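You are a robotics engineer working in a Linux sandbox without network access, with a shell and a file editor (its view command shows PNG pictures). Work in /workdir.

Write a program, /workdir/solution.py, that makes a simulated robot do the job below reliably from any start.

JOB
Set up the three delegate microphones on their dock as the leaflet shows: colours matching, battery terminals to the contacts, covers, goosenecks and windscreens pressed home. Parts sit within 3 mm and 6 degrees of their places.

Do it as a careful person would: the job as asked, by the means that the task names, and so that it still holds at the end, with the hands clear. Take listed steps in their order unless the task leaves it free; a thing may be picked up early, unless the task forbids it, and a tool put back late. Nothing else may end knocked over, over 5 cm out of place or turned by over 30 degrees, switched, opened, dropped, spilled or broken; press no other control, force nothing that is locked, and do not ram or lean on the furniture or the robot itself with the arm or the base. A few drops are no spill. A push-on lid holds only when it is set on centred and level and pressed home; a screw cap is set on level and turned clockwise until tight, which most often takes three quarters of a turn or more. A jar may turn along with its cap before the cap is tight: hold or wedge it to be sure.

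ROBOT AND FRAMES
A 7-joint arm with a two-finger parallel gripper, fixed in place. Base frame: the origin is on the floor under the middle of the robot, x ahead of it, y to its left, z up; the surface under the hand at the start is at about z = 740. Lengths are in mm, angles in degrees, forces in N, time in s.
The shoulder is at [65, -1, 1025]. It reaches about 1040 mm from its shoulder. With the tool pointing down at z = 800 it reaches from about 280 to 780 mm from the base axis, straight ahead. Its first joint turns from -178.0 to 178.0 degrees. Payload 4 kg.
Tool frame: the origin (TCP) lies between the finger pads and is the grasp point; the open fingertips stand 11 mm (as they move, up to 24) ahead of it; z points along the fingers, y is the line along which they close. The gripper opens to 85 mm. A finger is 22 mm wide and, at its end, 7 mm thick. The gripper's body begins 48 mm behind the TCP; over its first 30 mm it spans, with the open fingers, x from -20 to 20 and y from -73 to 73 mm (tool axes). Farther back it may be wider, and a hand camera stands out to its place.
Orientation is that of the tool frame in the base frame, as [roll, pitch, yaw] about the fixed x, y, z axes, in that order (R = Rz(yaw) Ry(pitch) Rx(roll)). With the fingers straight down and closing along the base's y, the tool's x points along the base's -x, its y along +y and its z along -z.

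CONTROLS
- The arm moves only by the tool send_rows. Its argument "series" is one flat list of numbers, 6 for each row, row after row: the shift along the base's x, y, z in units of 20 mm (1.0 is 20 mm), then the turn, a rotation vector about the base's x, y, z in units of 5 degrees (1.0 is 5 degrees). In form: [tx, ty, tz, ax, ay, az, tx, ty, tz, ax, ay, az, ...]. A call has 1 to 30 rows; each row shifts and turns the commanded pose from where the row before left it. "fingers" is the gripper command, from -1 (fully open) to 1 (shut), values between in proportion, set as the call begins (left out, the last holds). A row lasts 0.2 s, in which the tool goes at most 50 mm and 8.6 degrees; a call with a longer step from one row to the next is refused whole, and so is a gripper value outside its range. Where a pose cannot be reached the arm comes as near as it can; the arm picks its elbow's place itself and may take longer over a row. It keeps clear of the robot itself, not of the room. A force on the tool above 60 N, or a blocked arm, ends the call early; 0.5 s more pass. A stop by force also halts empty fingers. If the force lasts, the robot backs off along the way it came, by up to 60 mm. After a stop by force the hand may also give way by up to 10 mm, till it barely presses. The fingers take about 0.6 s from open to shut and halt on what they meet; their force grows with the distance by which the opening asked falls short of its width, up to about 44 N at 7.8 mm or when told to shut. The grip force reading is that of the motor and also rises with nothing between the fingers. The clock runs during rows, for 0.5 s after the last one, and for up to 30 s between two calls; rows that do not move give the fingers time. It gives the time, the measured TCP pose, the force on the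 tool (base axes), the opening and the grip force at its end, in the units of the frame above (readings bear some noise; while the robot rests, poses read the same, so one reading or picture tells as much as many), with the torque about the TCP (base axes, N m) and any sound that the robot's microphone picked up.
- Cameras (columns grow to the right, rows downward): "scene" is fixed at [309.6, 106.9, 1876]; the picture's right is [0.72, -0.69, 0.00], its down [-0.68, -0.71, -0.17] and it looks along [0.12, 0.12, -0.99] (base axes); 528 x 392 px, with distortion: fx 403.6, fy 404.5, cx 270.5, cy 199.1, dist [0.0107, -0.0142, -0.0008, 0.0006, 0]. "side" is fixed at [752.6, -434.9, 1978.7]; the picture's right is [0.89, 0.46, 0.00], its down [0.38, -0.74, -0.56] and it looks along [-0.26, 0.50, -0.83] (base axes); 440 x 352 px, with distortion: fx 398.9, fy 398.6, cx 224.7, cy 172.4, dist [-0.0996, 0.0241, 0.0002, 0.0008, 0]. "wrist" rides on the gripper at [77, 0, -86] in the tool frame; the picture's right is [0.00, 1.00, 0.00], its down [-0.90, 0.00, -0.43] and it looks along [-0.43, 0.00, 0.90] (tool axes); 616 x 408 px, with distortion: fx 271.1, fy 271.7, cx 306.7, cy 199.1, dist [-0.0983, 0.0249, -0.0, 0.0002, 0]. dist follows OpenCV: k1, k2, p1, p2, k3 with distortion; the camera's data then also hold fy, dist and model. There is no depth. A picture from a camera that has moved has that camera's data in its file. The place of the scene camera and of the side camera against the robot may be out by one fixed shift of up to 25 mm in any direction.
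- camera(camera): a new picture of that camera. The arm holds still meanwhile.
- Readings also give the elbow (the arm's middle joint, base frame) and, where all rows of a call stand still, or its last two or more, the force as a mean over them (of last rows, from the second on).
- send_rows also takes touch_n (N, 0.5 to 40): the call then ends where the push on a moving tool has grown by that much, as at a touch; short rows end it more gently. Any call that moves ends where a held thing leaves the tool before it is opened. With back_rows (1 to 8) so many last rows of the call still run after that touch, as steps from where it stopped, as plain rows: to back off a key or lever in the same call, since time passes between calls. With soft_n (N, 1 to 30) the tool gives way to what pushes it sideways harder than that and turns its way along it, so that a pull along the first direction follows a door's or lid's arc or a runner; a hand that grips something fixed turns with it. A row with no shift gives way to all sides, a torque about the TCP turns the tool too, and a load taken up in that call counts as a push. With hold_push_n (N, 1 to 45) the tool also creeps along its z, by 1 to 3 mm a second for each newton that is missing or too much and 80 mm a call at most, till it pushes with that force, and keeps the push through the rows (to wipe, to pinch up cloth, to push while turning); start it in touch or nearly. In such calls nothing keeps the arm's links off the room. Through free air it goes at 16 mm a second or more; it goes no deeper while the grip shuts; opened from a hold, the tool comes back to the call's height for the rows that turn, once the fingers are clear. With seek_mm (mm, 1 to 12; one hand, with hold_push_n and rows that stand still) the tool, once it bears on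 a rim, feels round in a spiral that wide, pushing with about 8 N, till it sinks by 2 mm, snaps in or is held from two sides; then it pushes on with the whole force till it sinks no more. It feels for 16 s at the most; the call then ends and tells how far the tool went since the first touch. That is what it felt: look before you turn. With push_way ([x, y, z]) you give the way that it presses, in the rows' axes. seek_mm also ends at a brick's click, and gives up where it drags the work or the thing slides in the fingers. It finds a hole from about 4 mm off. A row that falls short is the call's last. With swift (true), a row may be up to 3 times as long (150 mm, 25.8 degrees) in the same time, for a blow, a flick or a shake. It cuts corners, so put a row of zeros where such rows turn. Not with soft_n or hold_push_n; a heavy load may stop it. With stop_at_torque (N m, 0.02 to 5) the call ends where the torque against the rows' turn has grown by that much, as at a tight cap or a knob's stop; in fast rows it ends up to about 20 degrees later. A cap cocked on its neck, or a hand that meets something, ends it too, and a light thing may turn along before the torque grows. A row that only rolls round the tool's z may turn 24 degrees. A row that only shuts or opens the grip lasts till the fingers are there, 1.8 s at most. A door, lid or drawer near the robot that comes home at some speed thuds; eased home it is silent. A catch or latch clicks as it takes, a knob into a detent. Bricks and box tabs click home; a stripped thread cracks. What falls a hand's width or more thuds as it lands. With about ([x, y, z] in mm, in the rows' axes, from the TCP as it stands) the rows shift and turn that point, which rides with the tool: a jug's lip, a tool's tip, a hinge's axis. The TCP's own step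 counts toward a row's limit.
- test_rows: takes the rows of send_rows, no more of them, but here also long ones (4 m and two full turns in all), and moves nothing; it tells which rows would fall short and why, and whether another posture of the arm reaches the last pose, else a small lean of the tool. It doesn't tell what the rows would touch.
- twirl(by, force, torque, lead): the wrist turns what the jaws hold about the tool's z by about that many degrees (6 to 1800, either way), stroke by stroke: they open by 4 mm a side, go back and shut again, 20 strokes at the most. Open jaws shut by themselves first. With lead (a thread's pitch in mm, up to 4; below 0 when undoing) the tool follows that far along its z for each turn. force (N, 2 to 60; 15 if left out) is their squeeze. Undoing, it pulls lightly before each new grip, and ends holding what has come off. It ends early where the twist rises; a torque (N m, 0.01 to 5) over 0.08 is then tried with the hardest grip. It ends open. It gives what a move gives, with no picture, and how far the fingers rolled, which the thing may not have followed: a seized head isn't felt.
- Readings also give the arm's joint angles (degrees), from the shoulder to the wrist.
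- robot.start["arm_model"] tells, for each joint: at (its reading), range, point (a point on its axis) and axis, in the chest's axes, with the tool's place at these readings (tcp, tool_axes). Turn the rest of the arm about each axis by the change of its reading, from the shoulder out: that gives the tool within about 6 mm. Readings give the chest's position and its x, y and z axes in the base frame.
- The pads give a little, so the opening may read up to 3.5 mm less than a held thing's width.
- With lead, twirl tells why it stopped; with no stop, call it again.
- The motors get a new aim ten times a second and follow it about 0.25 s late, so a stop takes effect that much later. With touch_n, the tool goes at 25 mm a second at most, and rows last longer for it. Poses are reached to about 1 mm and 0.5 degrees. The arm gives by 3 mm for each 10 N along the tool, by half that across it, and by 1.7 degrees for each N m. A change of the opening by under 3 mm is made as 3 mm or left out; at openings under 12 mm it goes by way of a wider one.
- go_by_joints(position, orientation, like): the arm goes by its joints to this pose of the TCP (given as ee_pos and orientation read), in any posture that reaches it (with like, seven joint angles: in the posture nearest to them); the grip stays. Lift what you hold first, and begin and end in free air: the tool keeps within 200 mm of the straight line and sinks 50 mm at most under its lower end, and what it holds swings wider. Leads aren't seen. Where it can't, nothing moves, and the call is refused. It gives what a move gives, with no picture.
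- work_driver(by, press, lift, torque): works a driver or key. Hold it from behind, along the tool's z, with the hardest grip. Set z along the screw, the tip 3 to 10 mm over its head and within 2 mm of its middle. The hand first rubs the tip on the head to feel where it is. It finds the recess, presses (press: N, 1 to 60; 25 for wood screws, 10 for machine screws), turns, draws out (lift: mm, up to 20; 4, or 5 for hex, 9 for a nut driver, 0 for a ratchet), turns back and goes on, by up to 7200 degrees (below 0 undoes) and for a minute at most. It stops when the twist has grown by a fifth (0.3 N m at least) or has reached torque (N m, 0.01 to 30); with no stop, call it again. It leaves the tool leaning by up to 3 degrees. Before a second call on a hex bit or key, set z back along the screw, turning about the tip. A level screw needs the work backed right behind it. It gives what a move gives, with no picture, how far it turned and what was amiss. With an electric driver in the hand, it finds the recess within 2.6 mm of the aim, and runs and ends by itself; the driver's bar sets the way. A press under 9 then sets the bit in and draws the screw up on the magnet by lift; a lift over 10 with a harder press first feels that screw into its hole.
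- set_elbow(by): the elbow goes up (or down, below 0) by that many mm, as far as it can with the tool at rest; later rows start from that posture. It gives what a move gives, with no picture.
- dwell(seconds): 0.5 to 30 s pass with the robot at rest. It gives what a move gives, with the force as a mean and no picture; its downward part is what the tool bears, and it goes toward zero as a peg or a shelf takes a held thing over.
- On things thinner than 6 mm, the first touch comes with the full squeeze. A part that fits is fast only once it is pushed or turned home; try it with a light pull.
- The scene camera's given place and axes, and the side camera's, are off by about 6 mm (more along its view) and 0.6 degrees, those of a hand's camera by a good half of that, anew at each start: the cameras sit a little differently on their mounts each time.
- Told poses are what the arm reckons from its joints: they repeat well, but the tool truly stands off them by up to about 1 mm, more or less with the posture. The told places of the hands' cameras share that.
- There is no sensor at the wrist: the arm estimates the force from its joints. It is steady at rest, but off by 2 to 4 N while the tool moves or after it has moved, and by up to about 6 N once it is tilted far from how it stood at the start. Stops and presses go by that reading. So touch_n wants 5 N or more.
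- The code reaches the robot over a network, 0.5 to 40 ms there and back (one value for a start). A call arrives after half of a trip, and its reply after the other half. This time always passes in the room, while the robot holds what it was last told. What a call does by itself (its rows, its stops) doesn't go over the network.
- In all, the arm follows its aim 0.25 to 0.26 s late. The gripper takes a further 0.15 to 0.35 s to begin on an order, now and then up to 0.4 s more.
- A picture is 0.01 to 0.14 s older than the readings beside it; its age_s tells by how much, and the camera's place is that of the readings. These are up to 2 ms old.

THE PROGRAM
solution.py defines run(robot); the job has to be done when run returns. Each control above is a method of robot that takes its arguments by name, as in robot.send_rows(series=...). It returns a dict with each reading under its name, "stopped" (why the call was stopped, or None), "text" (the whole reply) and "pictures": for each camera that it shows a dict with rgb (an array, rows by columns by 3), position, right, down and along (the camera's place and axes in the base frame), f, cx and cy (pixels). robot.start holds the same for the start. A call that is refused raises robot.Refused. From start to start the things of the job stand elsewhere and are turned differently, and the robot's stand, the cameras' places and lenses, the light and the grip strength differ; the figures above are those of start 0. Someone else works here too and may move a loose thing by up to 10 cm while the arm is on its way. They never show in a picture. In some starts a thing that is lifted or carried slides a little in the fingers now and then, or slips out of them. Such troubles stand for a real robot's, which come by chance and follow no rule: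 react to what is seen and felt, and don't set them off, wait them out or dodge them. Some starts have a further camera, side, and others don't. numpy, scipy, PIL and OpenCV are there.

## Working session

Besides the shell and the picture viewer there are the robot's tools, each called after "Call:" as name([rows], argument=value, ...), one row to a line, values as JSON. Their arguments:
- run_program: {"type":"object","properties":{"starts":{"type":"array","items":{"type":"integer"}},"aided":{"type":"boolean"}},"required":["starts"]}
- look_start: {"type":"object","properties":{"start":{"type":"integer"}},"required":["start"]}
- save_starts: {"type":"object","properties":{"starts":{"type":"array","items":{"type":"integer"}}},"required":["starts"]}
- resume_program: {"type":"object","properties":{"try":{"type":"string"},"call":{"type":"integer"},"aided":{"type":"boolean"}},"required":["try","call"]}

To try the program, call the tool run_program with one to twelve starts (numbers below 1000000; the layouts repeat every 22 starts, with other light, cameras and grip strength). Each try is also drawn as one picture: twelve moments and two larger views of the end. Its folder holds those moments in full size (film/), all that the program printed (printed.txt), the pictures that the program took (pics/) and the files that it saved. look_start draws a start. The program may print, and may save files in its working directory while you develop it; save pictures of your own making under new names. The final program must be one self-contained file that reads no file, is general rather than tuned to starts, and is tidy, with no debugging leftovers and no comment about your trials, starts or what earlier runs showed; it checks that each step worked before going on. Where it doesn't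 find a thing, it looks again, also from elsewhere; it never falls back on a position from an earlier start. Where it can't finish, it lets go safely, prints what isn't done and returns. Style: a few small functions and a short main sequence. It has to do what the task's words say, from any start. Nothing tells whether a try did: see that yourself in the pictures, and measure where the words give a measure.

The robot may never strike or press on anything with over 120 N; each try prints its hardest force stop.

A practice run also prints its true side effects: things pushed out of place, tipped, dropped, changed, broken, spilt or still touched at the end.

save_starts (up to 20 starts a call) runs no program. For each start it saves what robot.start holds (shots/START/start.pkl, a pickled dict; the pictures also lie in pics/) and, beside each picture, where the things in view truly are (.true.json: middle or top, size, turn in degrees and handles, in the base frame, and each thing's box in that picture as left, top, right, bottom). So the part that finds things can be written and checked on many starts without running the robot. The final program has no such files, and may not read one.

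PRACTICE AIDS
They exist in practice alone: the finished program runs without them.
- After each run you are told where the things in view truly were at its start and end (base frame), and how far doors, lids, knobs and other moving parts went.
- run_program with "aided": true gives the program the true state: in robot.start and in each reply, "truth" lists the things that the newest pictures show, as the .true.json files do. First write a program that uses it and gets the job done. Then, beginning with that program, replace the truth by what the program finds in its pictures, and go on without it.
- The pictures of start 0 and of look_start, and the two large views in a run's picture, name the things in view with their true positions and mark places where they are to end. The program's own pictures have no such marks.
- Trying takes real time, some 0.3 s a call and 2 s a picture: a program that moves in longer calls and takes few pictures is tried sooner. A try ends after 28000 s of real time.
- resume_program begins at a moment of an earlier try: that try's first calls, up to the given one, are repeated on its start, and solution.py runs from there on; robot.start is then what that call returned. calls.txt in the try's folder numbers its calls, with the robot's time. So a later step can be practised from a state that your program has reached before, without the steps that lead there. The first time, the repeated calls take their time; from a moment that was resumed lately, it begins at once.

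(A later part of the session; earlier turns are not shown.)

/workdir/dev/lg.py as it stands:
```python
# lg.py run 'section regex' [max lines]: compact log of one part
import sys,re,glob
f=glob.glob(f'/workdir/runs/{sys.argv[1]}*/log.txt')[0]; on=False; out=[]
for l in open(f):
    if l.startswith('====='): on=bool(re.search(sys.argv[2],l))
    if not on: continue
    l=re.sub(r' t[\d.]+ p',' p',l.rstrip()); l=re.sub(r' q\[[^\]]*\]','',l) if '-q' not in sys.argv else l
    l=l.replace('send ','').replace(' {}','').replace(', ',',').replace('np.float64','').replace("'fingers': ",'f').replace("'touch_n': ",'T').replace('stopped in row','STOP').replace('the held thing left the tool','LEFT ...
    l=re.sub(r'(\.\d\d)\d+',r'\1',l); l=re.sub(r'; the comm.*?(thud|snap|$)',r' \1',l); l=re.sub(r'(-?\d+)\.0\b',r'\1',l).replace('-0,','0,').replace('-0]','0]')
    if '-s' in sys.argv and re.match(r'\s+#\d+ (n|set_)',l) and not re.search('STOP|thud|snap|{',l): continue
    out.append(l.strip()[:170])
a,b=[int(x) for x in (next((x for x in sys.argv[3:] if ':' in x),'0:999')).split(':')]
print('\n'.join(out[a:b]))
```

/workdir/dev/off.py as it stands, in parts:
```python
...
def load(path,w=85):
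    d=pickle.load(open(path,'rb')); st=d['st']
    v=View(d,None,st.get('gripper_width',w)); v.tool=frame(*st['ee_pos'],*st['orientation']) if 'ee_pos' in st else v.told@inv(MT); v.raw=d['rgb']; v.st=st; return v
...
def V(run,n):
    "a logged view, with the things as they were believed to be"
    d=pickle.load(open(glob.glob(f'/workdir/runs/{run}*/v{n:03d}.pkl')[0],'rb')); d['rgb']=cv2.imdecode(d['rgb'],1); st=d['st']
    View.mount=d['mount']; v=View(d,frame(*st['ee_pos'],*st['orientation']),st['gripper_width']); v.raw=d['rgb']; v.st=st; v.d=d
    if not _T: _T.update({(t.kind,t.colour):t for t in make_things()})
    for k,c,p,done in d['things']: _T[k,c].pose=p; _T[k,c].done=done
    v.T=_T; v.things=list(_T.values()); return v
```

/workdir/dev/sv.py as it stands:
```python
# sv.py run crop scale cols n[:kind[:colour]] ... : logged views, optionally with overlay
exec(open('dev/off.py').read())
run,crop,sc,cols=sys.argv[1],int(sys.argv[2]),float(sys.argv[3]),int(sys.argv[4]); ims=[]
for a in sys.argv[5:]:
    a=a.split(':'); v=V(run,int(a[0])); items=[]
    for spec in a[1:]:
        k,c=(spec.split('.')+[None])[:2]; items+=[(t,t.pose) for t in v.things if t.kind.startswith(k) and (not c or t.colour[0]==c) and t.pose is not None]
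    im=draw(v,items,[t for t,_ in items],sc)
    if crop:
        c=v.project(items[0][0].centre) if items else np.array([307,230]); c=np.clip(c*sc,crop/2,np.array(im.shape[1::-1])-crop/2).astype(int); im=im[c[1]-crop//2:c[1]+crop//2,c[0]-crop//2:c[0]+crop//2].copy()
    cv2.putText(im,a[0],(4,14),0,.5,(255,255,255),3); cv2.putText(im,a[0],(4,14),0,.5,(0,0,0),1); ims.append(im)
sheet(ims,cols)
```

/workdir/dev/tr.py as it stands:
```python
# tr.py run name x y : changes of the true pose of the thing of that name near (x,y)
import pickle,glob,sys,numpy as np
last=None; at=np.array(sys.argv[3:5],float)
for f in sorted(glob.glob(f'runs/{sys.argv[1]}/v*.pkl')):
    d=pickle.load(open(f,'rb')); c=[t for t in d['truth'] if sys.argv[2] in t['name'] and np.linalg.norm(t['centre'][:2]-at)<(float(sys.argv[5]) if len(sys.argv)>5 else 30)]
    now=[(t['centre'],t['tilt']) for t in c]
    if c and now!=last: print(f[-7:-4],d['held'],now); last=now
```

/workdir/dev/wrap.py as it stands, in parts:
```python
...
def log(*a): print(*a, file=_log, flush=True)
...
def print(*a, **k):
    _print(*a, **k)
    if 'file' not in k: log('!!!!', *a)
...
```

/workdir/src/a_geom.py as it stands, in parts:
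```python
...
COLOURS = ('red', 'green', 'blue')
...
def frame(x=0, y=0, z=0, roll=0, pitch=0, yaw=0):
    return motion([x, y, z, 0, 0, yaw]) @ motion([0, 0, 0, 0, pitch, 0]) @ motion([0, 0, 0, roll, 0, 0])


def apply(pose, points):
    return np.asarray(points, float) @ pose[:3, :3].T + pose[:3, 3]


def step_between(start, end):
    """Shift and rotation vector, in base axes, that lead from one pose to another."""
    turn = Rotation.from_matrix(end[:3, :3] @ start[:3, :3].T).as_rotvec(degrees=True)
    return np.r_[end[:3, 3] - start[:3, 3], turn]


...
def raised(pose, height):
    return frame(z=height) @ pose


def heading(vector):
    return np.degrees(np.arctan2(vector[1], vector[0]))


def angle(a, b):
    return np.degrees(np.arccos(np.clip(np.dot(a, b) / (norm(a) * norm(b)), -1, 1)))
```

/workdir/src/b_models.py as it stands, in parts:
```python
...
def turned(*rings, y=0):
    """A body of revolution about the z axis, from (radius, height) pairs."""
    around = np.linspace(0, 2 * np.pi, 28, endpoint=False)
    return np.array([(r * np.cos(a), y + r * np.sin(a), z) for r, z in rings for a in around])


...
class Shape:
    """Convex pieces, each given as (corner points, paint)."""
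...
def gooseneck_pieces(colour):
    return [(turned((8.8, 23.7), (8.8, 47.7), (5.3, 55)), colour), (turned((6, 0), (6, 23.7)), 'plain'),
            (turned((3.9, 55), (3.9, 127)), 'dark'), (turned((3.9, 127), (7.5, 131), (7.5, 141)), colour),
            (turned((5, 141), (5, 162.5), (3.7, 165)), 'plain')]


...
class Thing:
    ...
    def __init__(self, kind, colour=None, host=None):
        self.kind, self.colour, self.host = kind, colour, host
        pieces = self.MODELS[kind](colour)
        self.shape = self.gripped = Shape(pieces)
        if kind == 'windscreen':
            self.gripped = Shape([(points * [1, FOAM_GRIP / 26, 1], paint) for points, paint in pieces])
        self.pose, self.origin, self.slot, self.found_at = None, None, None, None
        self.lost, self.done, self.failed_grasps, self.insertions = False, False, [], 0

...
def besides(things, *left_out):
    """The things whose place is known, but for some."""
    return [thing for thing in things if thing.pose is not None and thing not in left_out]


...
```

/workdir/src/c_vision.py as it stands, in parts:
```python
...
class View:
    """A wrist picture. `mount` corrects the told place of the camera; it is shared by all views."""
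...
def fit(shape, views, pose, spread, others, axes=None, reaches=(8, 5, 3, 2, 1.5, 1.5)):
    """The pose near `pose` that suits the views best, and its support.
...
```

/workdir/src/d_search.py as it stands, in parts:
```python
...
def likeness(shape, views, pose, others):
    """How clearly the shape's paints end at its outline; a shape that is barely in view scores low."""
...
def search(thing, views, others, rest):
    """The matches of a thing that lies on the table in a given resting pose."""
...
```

View /workdir/v/a.png

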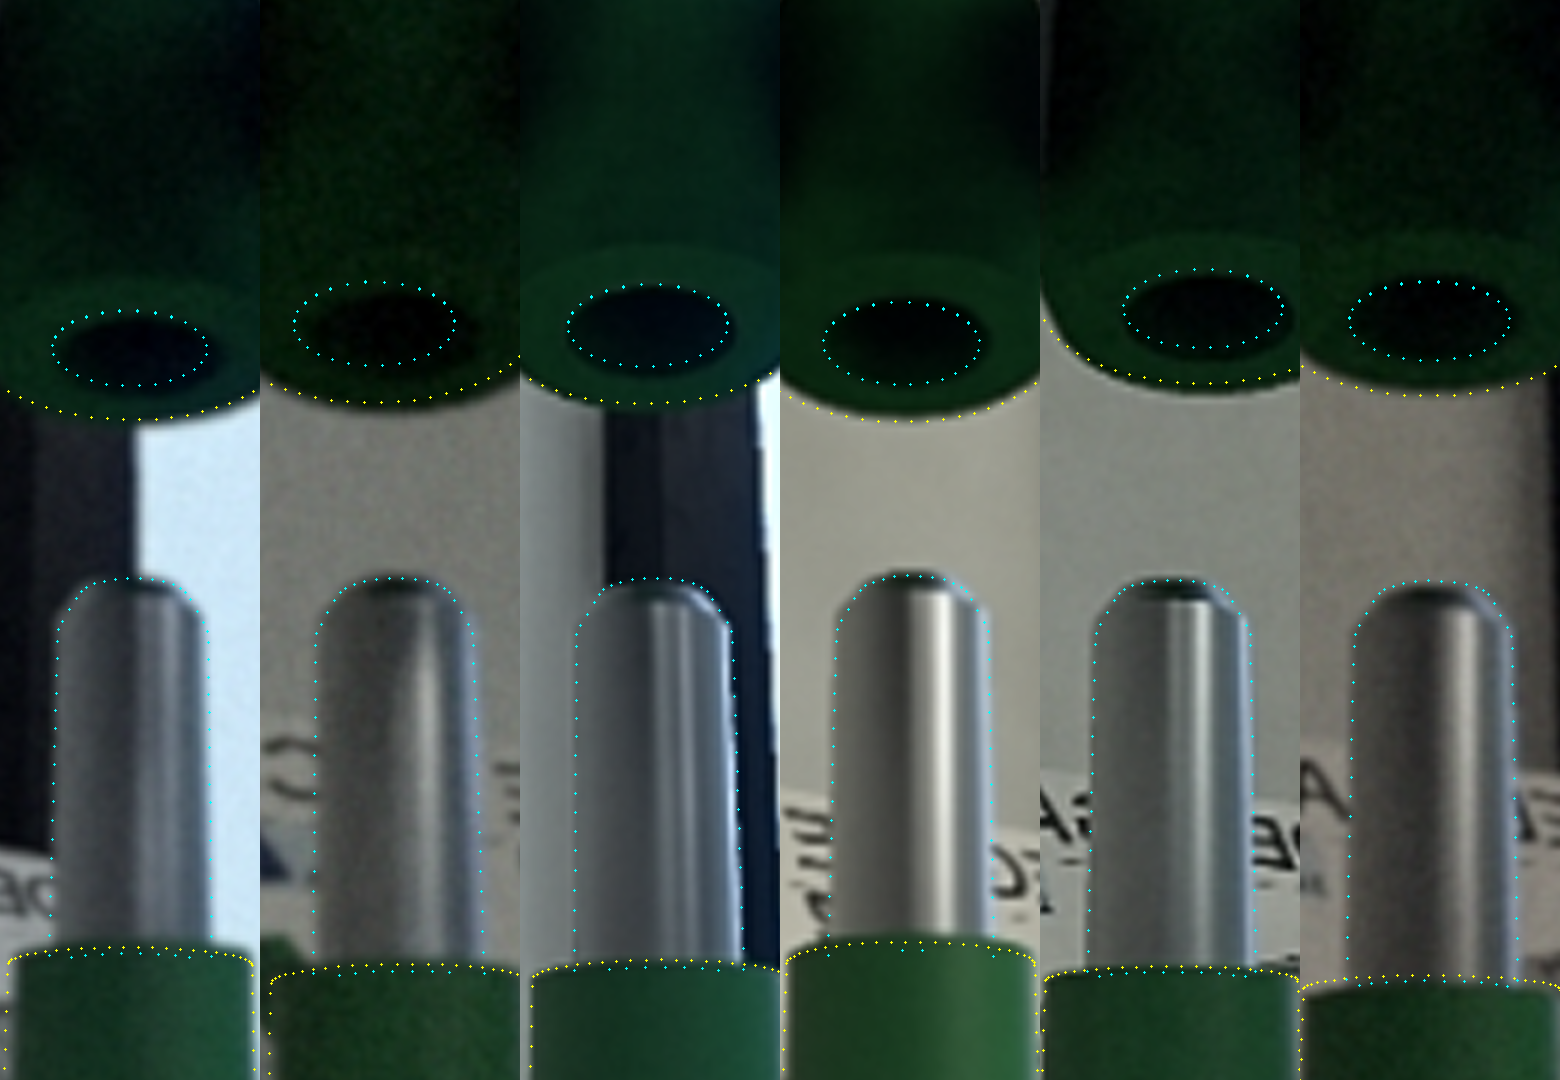

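```bash
cd /workdir && cat > /tmp/p.py <<'EOF'
exec(open('dev/off.py').read())
data=[]
for d0 in sorted(glob.glob('runs/01[34]*')):
    seen=set()
    for f in sorted(glob.glob(d0+'/v*.pkl')):
        d=pickle.load(open(f,'rb'))
        if d['held'] and d['held'][0]=='windscreen' and d['held'] not in seen and d['held'][1]!='blue':
            seen.add(d['held']); v=V(d0[5:],int(f[-7:-4])); c=d['held'][1]
            if angle(v.tool[:3,2],[0,0,-1])>60: data.append((v,View.mount,c,v.T['gooseneck',c].pose,v.T['windscreen',c].pose))
print(len(data))
def errs(v,name,p,up):
    t=min((t for t in v.d['truth'] if name in t['name']),key=lambda t:norm(p-t['centre'])); u=v.tool[:2,2]/norm(v.tool[:2,2]); M=np.array([[*u,0],[-u[1],u[0],0],[0,0,1]])
    return M@(np.array(t['centre'])+[0,0,up]-p)
if sys.argv[1]=='g':
  for cr,hr,sr,tip in ((5,7.5,3.9,165),(4.85,7.3,3.9,165),(4.8,7.25,3.75,165),(4.7,7.2,3.75,165),(4.8,7.25,3.75,164.6),(4.85,7.35,3.75,164.7)):
    S={c:Shape([(turned((8.8, 23.7), (8.8, 47.7), (5.3, 55)), c), (turned((6, 0), (6, 23.7)), 'plain'),(turned((sr, 55), (sr, 127)), 'dark'), (turned((sr, 127), (hr, 131), (hr, 141)), c),(turned((cr, 141), (cr, 162.5), (cr-1.3, tip)), 'plain')]) for c in COLOURS}
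    R=[]
    for v,m,c,g,w in data:
        View.mount=m; W=v.T['windscreen',c]; W.pose=w
        p,s=fit(S[c],[v],g,(0.7,0.7,0.5,0.7,0.7,0.1),[W],g,(5,3,2,1.5,1.5)); R.append([s,*errs(v,'goose',apply(p,(0,0,160)),77.5)])
    print(cr,hr,sr,tip,np.mean(R,0),np.std(R,0),flush=True)
else:
  for rx,ry,L,hole in ((13,12,37,5.6),(12.8,12,37,5.6),(12.8,11.8,36.7,5.6),(12.7,11.9,36.5,5.6),(12.8,11.8,36.7,6),(12.6,11.7,36.4,5.8),(12.8,12.2,36.7,5.8)):
    dome = [(13 * np.cos(a), 24 + 13 * np.sin(a)) for a in np.radians([0, 18, 36, 54, 72, 86])]; k=np.array([rx/13,ry/13,L/37])
    S={c:Shape([(turned((11.4, 0), (13, 3.2), *dome)*k+[0,0,(37-L)/2], c), (turned((hole, -0.05), (hole, 0))*k+[0,0,(37-L)/2], 'plain')]) for c in COLOURS}
    R=[]
    for v,m,c,g,w in data:
        View.mount=m; G=v.T['gooseneck',c]; G.pose=g
        p,s=fit(S[c],[v],w,(0.9,0.6,1,0.4,1,0.4),[],v.tool@frame(z=14),(6,4,3,2,1.5,1.5)); e=errs(v,'wind',apply(p,(0,0,18.5)),0)
        if norm(e)<4: R.append([s,*e])
    print(rx,ry,L,hole,len(R),np.mean(R,0),np.std(R,0),np.sort(np.array(R)[:,0])[:3],flush=True)
EOF
export OMP_NUM_THREADS=1 OPENBLAS_NUM_THREADS=1; (python /tmp/p.py g > /tmp/a.txt 2>&1 &); python /tmp/p.py w; sleep 5; cat /tmp/a.txt
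```

```text
36
13 12 37 5.6 36 [ 0.63 -0.23 -0.09 -0.46] [0.13 0.97 0.57 0.7 ] [0.41 0.42 0.43]
12.8 12 37 5.6 36 [ 0.63 -0.05 -0.09 -0.33] [0.12 0.95 0.56 0.71] [0.37 0.41 0.45]
12.8 11.8 36.7 5.6 36 [ 0.62  0.29 -0.07 -0.07] [0.11 0.91 0.57 0.72] [0.4  0.41 0.44]
12.7 11.9 36.5 5.6 36 [ 0.63  0.49 -0.09  0.09] [0.11 0.91 0.54 0.74] [0.36 0.43 0.46]
12.8 11.8 36.7 6 36 [ 0.74  0.33 -0.08 -0.02] [0.16 0.92 0.55 0.73] [0.44 0.47 0.49]
12.6 11.7 36.4 5.8 36 [ 0.66  0.73 -0.08  0.25] [0.13 0.95 0.57 0.8 ] [0.42 0.43 0.45]
12.8 12.2 36.7 5.8 36 [ 0.73  0.02 -0.12 -0.24] [0.15 0.89 0.53 0.68] [0.36 0.4  0.43]
36
5 7.5 3.9 165 [ 0.72 -1.02 -0.47 -0.39] [0.15 0.79 0.59 0.51]
4.85 7.3 3.9 165 [ 0.68 -0.41 -0.44 -0.38] [0.14 1.   0.61 0.49]
4.8 7.25 3.75 165 [ 0.69 -0.06 -0.43 -0.36] [0.13 1.04 0.62 0.5 ]
4.7 7.2 3.75 165 [ 0.68 -0.1  -0.41 -0.39] [0.13 1.08 0.65 0.5 ]
4.8 7.25 3.75 164.6 [ 0.69  0.36 -0.43 -0.34] [0.14 0.94 0.61 0.56]
4.85 7.35 3.75 164.7 [ 0.7  -0.09 -0.45 -0.34] [0.14 0.94 0.6  0.57]
```

```bash
cd /workdir && python - <<'EOF'
def sub(f,a,b):
    s=open(f).read(); assert s.count(a)==1,(f,a,s.count(a)); open(f,'w').write(s.replace(a,b))
sub('src/b_models.py','''(turned((3.9, 55), (3.9, 127)), 'dark'), (turned((3.9, 127), (7.5, 131), (7.5, 141)), colour),
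            (turned((5, 141), (5, 162.5), (3.7, 165)), 'plain')]''','''(turned((3.8, 55), (3.8, 127)), 'dark'), (turned((3.8, 127), (7.35, 131), (7.35, 141)), colour),
            (turned((4.85, 141), (4.85, 162.5), (3.55, 164.7)), 'plain')]''')
sub('src/b_models.py','''    dome = [(13 * np.cos(a), 24 + 13 * np.sin(a)) for a in np.radians([0, 18, 36, 54, 72, 86])]
    return [(turned((11.4, 0), (13, 3.2), *dome), colour), (turned((5.6, -0.05), (5.6, 0)), 'plain')]''','''    dome = [(12.8 * np.cos(a), 24 + 12.8 * np.sin(a)) for a in np.radians([0, 18, 36, 54, 72, 86])]
    return [(turned((11.2, 0.1), (12.8, 3.3), *dome), colour), (turned((5.9, 0.05), (5.9, 0.1)), 'plain')]''')
sub('src/b_models.py','FOAM_GRIP / 26','FOAM_GRIP / 25.4')
EOF
python - <<'EOF'
s=open('/tmp/p.py').read().split("if sys.argv[1]")[0]
open('/tmp/p2.py','w').write(s+'''
for gs,ws in (((.7,.7,.5,.7,.7,.1),(.9,.6,1,.4,1,.4)),((.3,.7,.5,.7,.1,.1),(.9,.6,1,.4,1,.4)),((.3,.7,.5,.7,.1,.1),(.9,.6,.3,.4,1,.4)),((.1,.7,.5,.7,.03,.1),(.9,.6,.1,.4,.3,.4)),((.15,.7,.5,.7,.05,.1),(.9,.6,.2,.4,.5,.4))):
    R=[]
    for v,m,c,g,w in data:
        View.mount=m; W=v.T['windscreen',c]; G=v.T['gooseneck',c]; G.pose=g
        W.pose,s=fit(W.gripped,[v],w,ws,[],v.tool@frame(z=14),(6,4,3,2,1.5,1.5)); e=errs(v,'wind',apply(W.pose,(0,0,18.5)),0)
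        p,s2=fit(G.shape,[v],g,gs,[W],frame(*g[:3,3],yaw=heading(v.tool[:3,2])),(5,3,2,1.5,1.5)); e2=errs(v,'goose',apply(p,(0,0,160)),77.5)
        R.append([s,s2,*(e-e2)])
    print(gs,ws,np.mean(R,0),np.std(R,0),flush=True)
''')
EOF
python /tmp/p2.py
```

```text
36
(0.7, 0.7, 0.5, 0.7, 0.7, 0.1) (0.9, 0.6, 1, 0.4, 1, 0.4) [0.77 0.69 0.24 0.33 0.14] [0.18 0.14 0.9  0.55 0.71]
(0.3, 0.7, 0.5, 0.7, 0.1, 0.1) (0.9, 0.6, 1, 0.4, 1, 0.4) [0.77 0.68 0.12 0.32 0.13] [0.18 0.14 0.97 0.55 0.7 ]
(0.3, 0.7, 0.5, 0.7, 0.1, 0.1) (0.9, 0.6, 0.3, 0.4, 1, 0.4) [0.74 0.68 0.3  0.33 0.25] [0.19 0.14 0.98 0.56 0.77]
(0.1, 0.7, 0.5, 0.7, 0.03, 0.1) (0.9, 0.6, 0.1, 0.4, 0.3, 0.4) [0.72 0.66 0.32 0.33 0.26] [0.18 0.14 1.06 0.56 0.8 ]
(0.15, 0.7, 0.5, 0.7, 0.05, 0.1) (0.9, 0.6, 0.2, 0.4, 0.5, 0.4) [0.73 0.66 0.31 0.33 0.25] [0.18 0.14 1.04 0.56 0.79]
```

```bash
cd /workdir && cat > dev/h4.py <<'EOF'
exec(open('dev/off.py').read())
NAME={'unit':'delegate unit','battery':'block battery','cover':'battery cover','gooseneck':'gooseneck','windscreen':'foam windscreen','plate':'name plate'}
R=[]
for d0 in sorted(glob.glob(f'runs/{sys.argv[1]}*')):
    last=None
    for f in sorted(glob.glob(d0+'/v*.pkl')):
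        d=pickle.load(open(f,'rb')); h=d['held']
        if h and h!=last and not (h[1]=='blue' and h[0] in('cover','gooseneck','windscreen')):
            v=V(d0[5:],int(f[-7:-4])); part=v.T[h]; others=besides(v.things,part,part.host); pads=v.tool@frame(z=14)
            t=min((t for t in d['truth'] if t['name']==NAME[h[0]]),key=lambda t:norm(part.centre-t['centre'])); e=t['centre']-part.centre; row=[]
            if norm(e)<20:
              for sag in (0,3,6,9,12):
                g=raised(part.pose,-sag); p,s=fit(part.gripped,[v],g,(0.9,0.6,1,0.4,1,0.4),others,pads,(6,4,3,2,1.5,1.5))
                row.append([s,likeness(part.gripped,[v],p,others),*(t['centre']-apply(p,part.shape.centre)),*step_between(np.eye(4),inv(pads)@p@inv(g)@pads)])
              R.append((d0[5:]+':'+f[-7:-4],h[0],e,np.array(row)))
        last=h
pickle.dump(R,open(f'/tmp/h4_{sys.argv[1]}.pkl','wb'))
EOF
export OMP_NUM_THREADS=1 OPENBLAS_NUM_THREADS=1; (python dev/h4.py 013 > /tmp/a.txt 2>&1 &); python dev/h4.py 014; sleep 45; cat /tmp/a.txt; cat > /tmp/e.py <<'EOF'
import pickle,numpy as np
np.set_printoptions(precision=2,suppress=True,linewidth=200)
R=pickle.load(open('/tmp/h4_013.pkl','rb'))+pickle.load(open('/tmp/h4_014.pkl','rb'))
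for k in ('unit','battery','cover','gooseneck','windscreen','plate'):
    rows=[r for r in R if r[1]==k]; gains=[]; print(k,len(rows),'score0 pct',np.percentile([r[3][0,0]+.5*r[3][0,1] for r in rows if abs(r[2][2])<2.5],[0,10,50]))
    for n,_,e,a in rows:
        sc=a[:,0]+.5*a[:,1]-.05*abs(a[:,5])-.02*abs(a[:,9]); err=np.linalg.norm(a[:,2:5],axis=1)
        b=1+np.argmax(sc[1:])
        if abs(e[2])>=2.5: print('   SLID',n,e,'sc',sc,'err',err)
        elif err[b]>err[0]+1.5: gains.append(sc[b]-sc[0])
    print('   false gains',np.sort(gains)[::-1][:8])
EOF
python /tmp/e.py
```

```text
unit 58 score0 pct [0.85 0.94 1.02]
   SLID 013_start28:011 [-0.37  0.39 -6.51] sc [0.48 0.67 1.12 0.51 0.36] err [6.66 1.93 1.09 1.9  5.53]
   SLID 013_start32:023 [-0.16 -0.7  11.66] sc [0.22 0.22 0.21 0.21 0.13] err [12.19 14.06 17.17 21.28 23.15]
   false gains [-0.46 -0.48 -0.52 -0.53 -0.55 -0.81]
battery 56 score0 pct [0.85 0.92 0.99]
   SLID 014_start25:023 [ 1.49  0.32 -4.23] sc [0.92 0.93 1.01 0.28 0.35] err [2.67 1.92 2.71 4.96 8.  ]
   false gains [ 0.01 -0.01 -0.01 -0.1  -0.1  -0.16 -0.23 -0.23]
cover 38 score0 pct [0.57 0.66 0.76]
   SLID 014_start36:038 [-0.25 -0.68 -2.54] sc [0.79 0.8  0.47 0.33 0.14] err [1.13 0.61 3.03 5.87 9.59]
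   false gains [-0.09 -0.09 -0.1  -0.14 -0.17 -0.18 -0.2  -0.22]
gooseneck 36 score0 pct [0.54 0.6  0.75]
   false gains [ 0.04  0.02  0.   -0.   -0.01 -0.02 -0.05 -0.05]
windscreen 42 score0 pct [0.62 0.81 1.08]
   false gains [-0.26 -0.43 -0.44 -0.46 -0.47 -0.49 -0.56 -0.63]
plate 75 score0 pct [0.32 0.59 0.8 ]
   SLID 014_start29:069 [-0.22 -0.17 -4.35] sc [0.63 0.63 0.57 0.57 0.55] err [4.42 1.39 1.74 4.66 7.67]
   SLID 014_start32:077 [ 0.28 -0.18 -2.98] sc [0.79 0.81 0.68 0.52 0.5 ] err [3.03 0.39 3.   6.04 8.95]
   SLID 014_start32:121 [-0.25 -0.41 -5.77] sc [0.23 0.86 0.95 0.42 0.44] err [5.15 1.91 0.49 3.03 5.86]
   SLID 014_start36:071 [ 0.37 -0.52 -2.61] sc [0.6  0.57 0.52 0.52 0.56] err [2.69 0.77 3.43 6.4  9.4 ]
   SLID 014_start36:106 [ 0.1  -0.44 -3.21] sc [0.74 0.75 0.68 0.71 0.71] err [3.31 0.79 2.82 5.97 8.77]
   SLID 014_start36:185 [-1.08  0.84 -5.11] sc [0.82 0.78 0.76 0.77 0.74] err [5.28 2.53 1.72 4.17 7.02]
   SLID 014_start38:081 [ 1.67 -3.29 -4.25] sc [0.75 0.74 0.68 0.59 0.55] err [5.66 4.   4.22 6.06 8.59]
   false gains [0.17 0.13 0.1  0.05 0.05 0.05 0.04 0.02]
```

```bash
cd /workdir && python dev/lg.py 014_start36 'plate .green' -s 14:64 | grep -v 'LOOK' | cut -c1-165; python dev/sv.py 014_start36 420 2 4 87:p.g 88:p.g 89:p.g 90:p.g 91:p.g 92:p.g 94:p.g 95:p.g
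```

```text
#535 n14 d[0,0,-19.7] {T8} p[402.5,289.4,828][179.9,15.4,-47.6] F[-0.5,1.6,-1] w2.7/32.6 STOP 11: the force on the tool changed by as much as was asked
FELT plate (green) True off seat [0.2,-0.1,8]
#536 n1 d[0,0,0] {f0.67} p[401.6,289.9,828.4][179.9,15.4,-47.5] F[-0.9,2.3,-1.7] w13.9/0
#538 n1 d[0,0,0] {f1} p[406.6,284.6,892.7][179.9,15.4,-47.5] F[0.8,1.4,-2.5] w0/30
#540 set_ n0 d[0,0,0] {'by': 200} p[400.3,292,874.9][-180,-0.4,-79.4] F[0.4,0.2,-1.5] w0/30.3
#541 n23 d[0,0,-34] {T8} p[400.5,292.4,853.2][-179.8,-0.3,-79.5] F[1,-1.8,1] w0/30.4 STOP 19: the force on the tool changed by as much as was asked
HEIGHT plate (green) 8.5
HOME plate (green) False
!!!! plate (green): it is not home
#543 n1 d[0,0,0] {f0.74} p[400.6,292.3,897.4][-179.8,-0.2,-79.5] F[-1.8,1.3,-1.5] w10.9/0
#545 n1 d[0,0,0] {f-1} p[399.9,292.7,962.4][-180,-0.3,-79.4] F[1.2,0.8,-2.6] w85.2/0
RELOCATE plate (green) [400.3,292.3,776.6,-0.2,0.1,-47.8]
CAND plate (green) ['0.56/0.68 [399,294,779,7,1,-48]','0.48/0.53 [399,299,786,-16,-46,140]','0.38/0.77 [406,293,764,10,-4,-49]'] cpu 189
RELOCATED True [399.4,293.7,779,7.1,0.6,-48.5]
PLAN plate (green) cost 1 unit (green) axis 0 (0,0,32) open 68 tool [394.6,288.8,827.6,-179.4,-10,41.4] -> [399.8,291.8,825.7,-179.9,-2.7,42.2]
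#552 n1 d[0,0,0] {f-0.60} p[355.8,318.1,952][-179.7,-0.2,150.7] F[-0.8,-0.4,-1.6] w68.3/0.1
RECOG plate (green) False 0.50 moved [0,0,0,0,0,0]
#556 n14 d[2.2,3.7,-65.1] {T10} p[394.8,289.6,828][-179.5,-10.1,41.5] F[-2.5,0.5,0] w68.3/0.1
#557 n1 d[0,0,0] {f1} p[394.8,289.8,828.1][-179.5,-10.1,41.5] F[-2.4,0.3,-0.1] w54.7/37.7
!!!! plate (green): the fingers did not close on it
#558 n1 d[0,0,0] {f-0.54} p[394.9,289.8,828.1][-179.5,-10.1,41.5] F[-2.2,0.3,-0.1] w65.6/0.1
#560 n1 d[0,0,0] {f-1} p[391.5,286.5,892.4][-179.5,-10.1,41.5] F[1.2,-0.4,-2] w85.2/0.1
RELOCATE plate (green) [399.4,293.7,779,7.1,0.6,-48.5]
CAND plate (green) ['0.75/0.78 [394,300,785,8,17,-46]','0.75/0.78 [394,300,785,8,17,-46]','0.66/0.76 [401,293,778,8,4,-49]'] cpu 207
RELOCATED True [393.5,300.1,785.3,8.4,17.2,-45.5]
PLAN plate (green) cost 1.4 unit (green) axis 1 (0,0,32) open 23 tool [395.5,289.1,827.5,172,0,132] -> [398,295,820.2,-179.8,17.3,132.3]
#567 n1 d[0,0,0] {f0.45} p[352.2,316.4,951.9][179.8,-0.1,150.6] F[1.1,-0.3,-1.9] w22.8/0
RECOG plate (green) True 0.63 moved [-1.5,2.8,0,0,0,-0.6]
#571 n13 d[2,1.9,-64.7] {T10} p[394.6,291.3,826.9][172,0,131.4] F[-0.6,-0.7,-1.5] w22.8/0
#572 n1 d[0,0,0] {f1} p[394.3,290.9,826.9][172.5,0,131.5] F[-2.3,-1.1,-0.7] w3.2/32.9
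GRIP plate (green) True score 0.99 sup 0.80 moved [0.2,0.3,-0.1,0,0.2,0]
HOST moved [1,-1.4,0.1,0,0,0.1]
GRIP plate (green) True score 0.91 sup 0.73 moved [-0.2,0,-0.2,0,0.2,0.1]
HOST moved [0.4,0.1,0.2,0,0,-0.2]
BROUGHT miss [-0.33,0.02,-1.06,0.05,-0.2,-0.33]
#583 n14 d[0,0,-20.6] {T8} p[400.3,292.5,831.2][180,17.4,132.4] F[-1.9,-1.7,0.4] w2.7/32.2 STOP 9: the force on the tool changed by as much as was asked
FELT plate (green) True off seat [0.5,-0.2,10.7]
GRIP plate (green) True score 0.91 sup 0.72 moved [0.2,0.1,0.2,-0.1,0.1,0]
HOST moved [0.9,-0.2,0,0,0,0.3]
```

View /workdir/v/a.png

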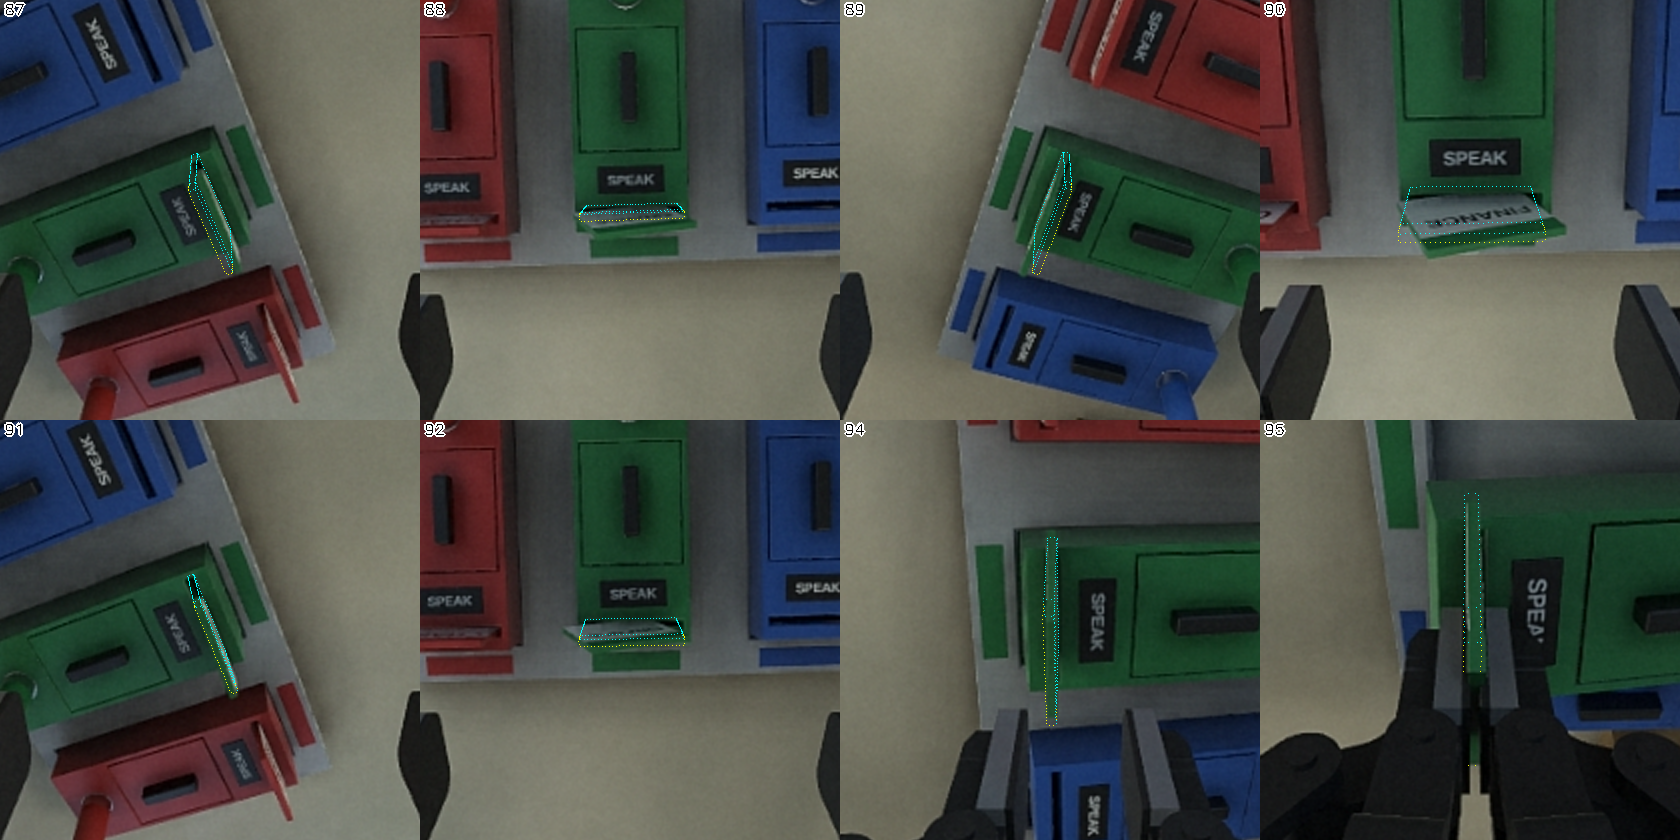

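```bash
cd /workdir && python dev/lg.py 014_start36 'plate .green' -q | grep -A12 '^#571' | cut -c1-165
```

```text
#571 n13 d[2,1.9,-64.7] {T10} p[394.6,291.3,826.9][172,0,131.4] F[-0.6,-0.7,-1.5] w22.8/0 q[32,32,-13,113,14,29,78]
#572 n1 d[0,0,0] {f1} p[394.3,290.9,826.9][172.5,0,131.5] F[-2.3,-1.1,-0.7] w3.2/32.9 q[32,32,-13,112,14,30,78]
#573 n2 d[0,0,25] p[394.5,291.4,851.8][172.6,-0.1,131.4] F[-2.1,-1.2,-5.2] w3.2/32.3 q[32,29,-13,111,11,34,80]
#574 n8 d[4.2,2.8,1.6] p[399.2,293.8,852.9][179.6,17.2,132.2] F[-0.2,-0.6,-6.4] w3.2/32.1 q[51,34,-2,102,24,50,63]
#575 LOOK v95
GRIP plate (green) True score 0.99 sup 0.80 moved [0.2,0.3,-0.1,0,0.2,0]
HOST moved [1,-1.4,0.1,0,0,0.1]
#576 n2 d[0.2,-1.3,-13.3] p[399.1,292.2,840.9][179.8,17.5,132.3] F[-1.5,-0.8,0.8] w2.7/32.8 q[51,35,-2,102,25,48,62]
#577 LOOK v96
GRIP plate (green) True score 0.91 sup 0.73 moved [-0.2,0,-0.2,0,0.2,0.1]
HOST moved [0.4,0.1,0.2,0,0,-0.2]
#578 n3 d[0.5,0.5,-3.9] p[399.1,293.2,836.2][180,17.4,132.4] F[-0.3,-1.2,1] w2.7/32 q[51,36,-2,102,25,48,62]
#579 n3 d[0.7,-0.5,0.8] p[400.3,292.6,837.4][180,17.4,132.4] F[-0.6,1.3,-0.4] w2.7/32.7 q[51,36,-2,102,25,48,62]
```

```bash
cd /workdir && python dev/lg.py 014_start39 'plate .blue' -s | grep -E 'CAND|RELOCATED|HEIGHT|FELT' | head -6 | cut -c1-165; python dev/tr.py 014_start39 plate 438 496; grep -hE 'CAND|RELOCATE|PLAN.*STAGE|!!!!' runs/014_start{25,29,32,38}/log.txt | grep -vE '^RELOCATE' | uniq | sed 's/, /,/g' | cut -c1-170 | head -70
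```

```text
FELT plate (blue) True off seat [0.8,0.5,5.7]
HEIGHT plate (blue) 9.6
CAND plate (blue) ['0.57/1.00 [453,451,742,90,0,123]','0.55/1.00 [427,494,742,90,0,62]','0.54/0.68 [436,503,783,-2,-19,123]'] cpu 159
RELOCATED True [453,450.7,741.6,90,0,122.9]
CAND plate (blue) ['0.72/1.00 [478,448,742,90,0,-147]','0.53/1.00 [452,452,742,90,0,123]','0.44/0.59 [437,500,779,-1,-10,124]'] cpu 170
RELOCATED True [478.3,448.4,741.6,90,0,-147.2]
102 ('plate', 'blue') [([438.0, 499.0, 831.0], 0)]
103 ('plate', 'blue') [([436.0, 499.0, 826.0], 0)]
104 None [([438.0, 496.0, 804.0], 18)]
!!!! battery (blue): it slipped in the fingers
  CAND battery (blue) ['1.02/0.89 [308,173,740,0,0,117]','1.01/0.89 [308,173,740,0,0,117]','0.97/0.91 [308,172,739,-2,4,117]'] cpu 95
  RELOCATED True [307.7,172.7,739.7,-0.0,0.0,117.2]
!!!! cover (green): it slipped in the fingers
  CAND cover (green) ['1.11/0.91 [471,113,740,0,0,-91]','1.11/0.91 [471,113,740,0,0,89]','1.11/0.91 [471,113,740,0,0,89]'] cpu 112
  RELOCATED True [470.9,112.9,739.6,-0.0,0.0,-91.3]
!!!! plate (red): it is not home
  CAND plate (red) ['0.55/0.60 [392,4,783,5,11,-81]','0.55/0.60 [392,4,783,5,11,-81]','0.55/0.60 [392,4,784,6,12,-81]'] cpu 154
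  RELOCATED True [391.6,4.0,783.4,5.1,11.3,-80.8]
!!!! All three microphones are set up.
!!!! gooseneck (red): it slipped in the fingers
  CAND gooseneck (red) ['0.94/0.84 [531,-502,754,0,0,-121]','0.94/0.84 [531,-502,754,0,0,76]','0.94/0.84 [531,-502,754,0,0,-4]'] cpu 107
  RELOCATED True [531.2,-501.6,754.4,0.1,0.0,-120.6]
!!!! All three microphones are set up.
!!!! unit (red): it does not show in the fingers
!!!! unit (red): it slipped in the fingers
  CAND unit (red) ['1.14/0.90 [544,-242,753,0,0,92]','1.14/0.90 [544,-242,753,0,0,92]','1.14/0.90 [544,-242,753,0,0,92]'] cpu 93
  RELOCATED True [543.7,-242.4,753.3,-0.0,0.4,92.4]
!!!! unit (blue): it slipped in the fingers
  CAND unit (blue) ['1.08/0.90 [563,206,739,0,0,-137]','1.08/0.90 [563,206,739,0,0,-137]','0.99/0.91 [563,206,739,0,0,-136]'] cpu 126
  RELOCATED True [562.7,205.5,739.3,-0.0,-0.0,-136.6]
!!!! gooseneck (red): it slipped in the fingers
  CAND gooseneck (red) ['1.08/0.91 [543,-441,753,0,0,-59]','1.08/0.91 [543,-441,753,0,0,118]','1.08/0.91 [543,-441,753,0,0,-176]'] cpu 156
  RELOCATED True [542.9,-441.2,753.1,-0.0,0.1,-58.9]
!!!! plate (green): it slipped in the fingers
  CAND plate (green) ['1.22/0.90 [502,-359,771,91,-2,90]','1.19/0.88 [502,-359,771,-91,0,-90]','1.19/0.88 [502,-359,771,91,0,90]'] cpu 189
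  RELOCATED True [502.0,-359.0,771.1,90.7,-1.7,90.2]
PLAN plate (green) cost 8.3 STAGE axis 2 (0,0,22) open 64.2 tool [524.2,-357.7,792.4,179.3,10.0,-89.9] -> [598.4,199.0,763.1,180.0,8.3,30.0]
!!!! plate (green): it does not go in
  CAND plate (green) ['1.22/0.88 [612,179,738,86,0,-150]','1.21/0.87 [612,179,738,86,-1,-150]','1.21/0.87 [612,179,738,86,-1,-150]'] cpu 209
  RELOCATED True [612.1,179.2,738.4,85.9,-0.1,-150.0]
!!!! plate (green): it does not go in
  CAND plate (green) ['1.20/0.86 [613,178,738,86,0,-150]','1.20/0.86 [613,178,738,86,0,-150]','1.20/0.86 [613,178,738,86,0,-150]'] cpu 227
  RELOCATED True [613.0,178.4,737.9,85.9,-0.4,-150.2]
!!!! plate (green): it is not home
  CAND plate (green) ['0.79/0.85 [600,-135,782,0,-20,92]','0.79/0.85 [600,-135,782,0,-20,92]','0.79/0.85 [600,-135,782,0,-20,92]'] cpu 249
  RELOCATED True [600.1,-135.2,782.1,-0.5,-20.0,91.6]
!!!! All three microphones are set up.
!!!! unit (blue): it is not where it was
  CAND unit (blue) ['0.88/0.75 [346,645,740,0,0,-20]','0.88/0.75 [346,645,740,0,0,-20]','0.81/0.76 [346,645,740,0,0,-20]'] cpu 120
  RELOCATED True [346.0,645.3,740.2,-0.0,-0.0,-20.1]
!!!! windscreen (red): it does not show in the fingers
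  CAND windscreen (red) ['0.87/0.81 [481,505,917,0,-1,20]','0.87/0.81 [481,505,917,0,-1,23]','0.57/0.97 [461,466,780,180,-9,-70]'] cpu 154
  RELOCATED True [481.3,505.3,916.8,0.5,-0.7,19.7]
PLAN windscreen (blue) cost 7.7 STAGE axis 2 (0,0,18.5) open 57 tool [794.4,190.1,768.3,-180.0,-10.0,6.4] -> [150.0,522.3,768.5,180.0,-10.0,90.0]
!!!! plate (green): it is not home
  CAND plate (green) ['0.55/0.58 [438,370,787,4,6,-59]','0.55/0.58 [438,370,787,4,6,-59]','0.55/0.58 [438,370,787,4,6,-59]'] cpu 184
  RELOCATED True [437.9,370.4,787.3,4.5,6.4,-58.8]
!!!! All three microphones are set up.
```

```bash
cd /workdir && cat > dev/slips.py <<'EOF'
import glob,re,sys,numpy as np
for f in sorted(glob.glob(f'runs/{sys.argv[1]}*/log.txt')):
    out=[]; part=None
    for l in open(f):
        if l.startswith('====='): part=l.split()[1][:2]+'.'+l.split()[2][1]
        m=re.search(r' t([\d.]+) p(\[[^\]]*\])',l)
        if not m: continue
        t,p=float(m[1]),np.array(eval(m[2]))
        if "'fingers'" in l: t0,p0=t,p
        if 'left the tool' in l: out.append(f"{part} dt{t-t0:.1f} d{np.linalg.norm((p-p0)[:2]):.0f} h{p[2]-p0[2]:.0f} w{re.search(r' w([0-9.]+)',l)[1]}")
    if out: print(f[5:-8],'; '.join(out))
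EOF
python dev/slips.py 01; python dev/lg.py 014_start32 'unit .red' | cut -c1-150 | sed -n 8,36p
```

```text
011_start2 wi.r dt1.0 d1 h29 w24.7; wi.g dt20.3 d282 h196 w23.9
013_start22 wi.g dt21.5 d365 h183 w22.0; wi.b dt23.8 d192 h178 w19.9
013_start23 wi.g dt17.9 d202 h183 w21.9; wi.b dt18.6 d274 h186 w19.5
013_start25 ba.b dt2.4 d4 h75 w0.0; go.g dt1.1 d1 h25 w0.0; wi.r dt14.8 d385 h186 w23.6; wi.b dt12.1 d296 h190 w18.8
013_start26 wi.g dt13.3 d289 h183 w22.1; wi.b dt16.1 d292 h182 w19.5
013_start27 wi.r dt0.0 d0 h0 w22.6; wi.g dt17.0 d410 h185 w21.5
013_start29 ba.r dt4.6 d156 h75 w0.0; ba.b dt1.4 d1 h25 w0.0; wi.r dt0.0 d0 h0 w23.8; wi.g dt5.6 d402 h123 w21.4; wi.g dt14.7 d224 h187 w21.4; wi.b dt0.9 d0 h25 w19.9; wi.b dt16.4 d243 h188 w18.7; pl.g dt1.4 d1 h25 w0.0
013_start30 wi.g dt19.8 d268 h184 w22.0
013_start31 wi.r dt20.0 d356 h188 w22.3; wi.g dt15.5 d375 h186 w20.9; wi.b dt0.0 d0 h0 w19.6; wi.b dt19.9 d280 h184 w19.6
013_start32 un.r dt5.1 d111 h74 w0.0; un.g dt1.4 d0 h26 w15.5; wi.g dt11.8 d136 h184 w22.0
013_start33 wi.g dt15.9 d179 h189 w22.1
013_start34 wi.g dt22.2 d369 h180 w22.1
014_start25 ba.b dt1.4 d0 h25 w0.0; co.g dt5.1 d298 h75 w0.0; wi.b dt0.0 d0 h0 w25.2
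014_start29 go.r dt1.4 d1 h25 w0.0
014_start32 un.r dt24.1 d327 h50 w9.2; un.b dt3.6 d64 h76 w41.2; go.r dt1.2 d0 h25 w0.0; pl.g dt3.2 d23 h100 w0.0
014_start35 wi.g dt0.0 d0 h0 w23.6
014_start36 un.r dt13.9 d157 h42 w0.3; un.b dt4.4 d223 h76 w5.3
#28 n14 d[0.5,0,-65.4] {T10} p[587.9,81.2,771.7][180,0,-12.9] F[1.5,-0.4,1.7] w78/0.1
#29 n1 d[0,0,0] {f1} p[587.7,81.6,771.9][-179.9,-0.1,-12.9] F[0.7,-2,1.4] w58/49.5
#30 n2 d[0,0,25] p[587.7,81.9,796.6][180,0.2,-12.9] F[0.3,-0.6,-2.4] w58/50
#31 n30 d[-10.3,-225.3,50] p[577.3,-144,847][-179.9,0,-125.6] F[-0.1,-1.7,-3] w58/50
#32 n16 d[-36.6,-98.5,-32.2] p[540.8,-242.8,814.7][-180,-0.1,-177.4] F[0.3,0.1,-2.7] w58/49.3
#33 set_ n0 d[0,0,0] {'by': 200} p[541.1,-242.9,815][-180,-0.1,-177.4] F[0.3,-1.3,-2.6] w58/49.6
#34 LOOK v11
GRIP unit (red) True score 0.98 sup 0.69 moved [0.6,0.3,0,-0.1,-0.1,-0.1]
HOST moved [-0.1,0.9,0.3,0.1,0,0.1]
#35 n2 d[-0.6,1.3,-14.1] p[539.6,-241.2,800.4][180,-0.2,-177.9] F[1.2,0.4,-1.7] w58/49.4
#36 LOOK v12
GRIP unit (red) True score 1.00 sup 0.70 moved [0.2,0.1,-0.2,0,0,0]
HOST moved [-0.1,0,-0.1,0,0,0]
#37 n3 d[0.7,-0.3,-2.4] p[541,-241.8,799.2][180,-0.1,-177.9] F[1.1,0.1,4.1] w58/37.2
#38 n3 d[-0.8,0.3,-1.2] p[540.1,-241.3,799.2][180,-0.2,-177.9] F[1.8,-0.6,4] w58/49.7
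BROUGHT miss [0.16,-0.22,-1.2,0.19,0.06,0.47]
#39 n12 d[0,0,-16.7] {T8} p[540.6,-241.4,799.2][180,-0.1,-177.9] F[0.5,-0.6,-1.3] w58/50.7 STOP 4: the force on the tool changed by as much as was ask
FELT unit (red) True off seat [0.4,0.1,13.7]
#40 n1 d[0,0,0.8] p[540,-241,799.6][180,-0.2,-177.9] F[0.4,-1.8,-3.8] w58/49.5
#41 n1 d[0.3,-0.6,1.4] p[541.4,-241.5,801.9][-180,-0.2,-177.3] F[0.2,-1,-4] w58/49.5
#42 LOOK v13
GRIP unit (red) False score 0.36 sup 0.30 moved [0,0,0,0,0,0]
!!!! unit (red): it does not show in the fingers
#43 n2 d[0,0,20] p[540.5,-241.7,821.8][179.4,-0.5,-177.3] F[-0.1,0.6,0.3] w9.2/2.8 STOP 2: LEFT
!!!! unit (red): it slipped in the fingers
#44 n2 d[0,0,20] p[541,-241.6,841.9][179.5,-0.5,-177.3] F[0,-1.3,1] w0/40.1
!!!! unit (red): it slipped in the fingers
#45 n1 d[0,0,0] {f0.74} p[540.3,-241.5,841.3][179.5,-0.5,-177.3] F[0.4,-0.1,1.6] w10.8/0
#46 n5 d[0.2,-0.2,65] p[541,-241.7,907][179.5,-0.4,-177.3] F[-0.5,0.3,0.3] w10.8/0.1
```

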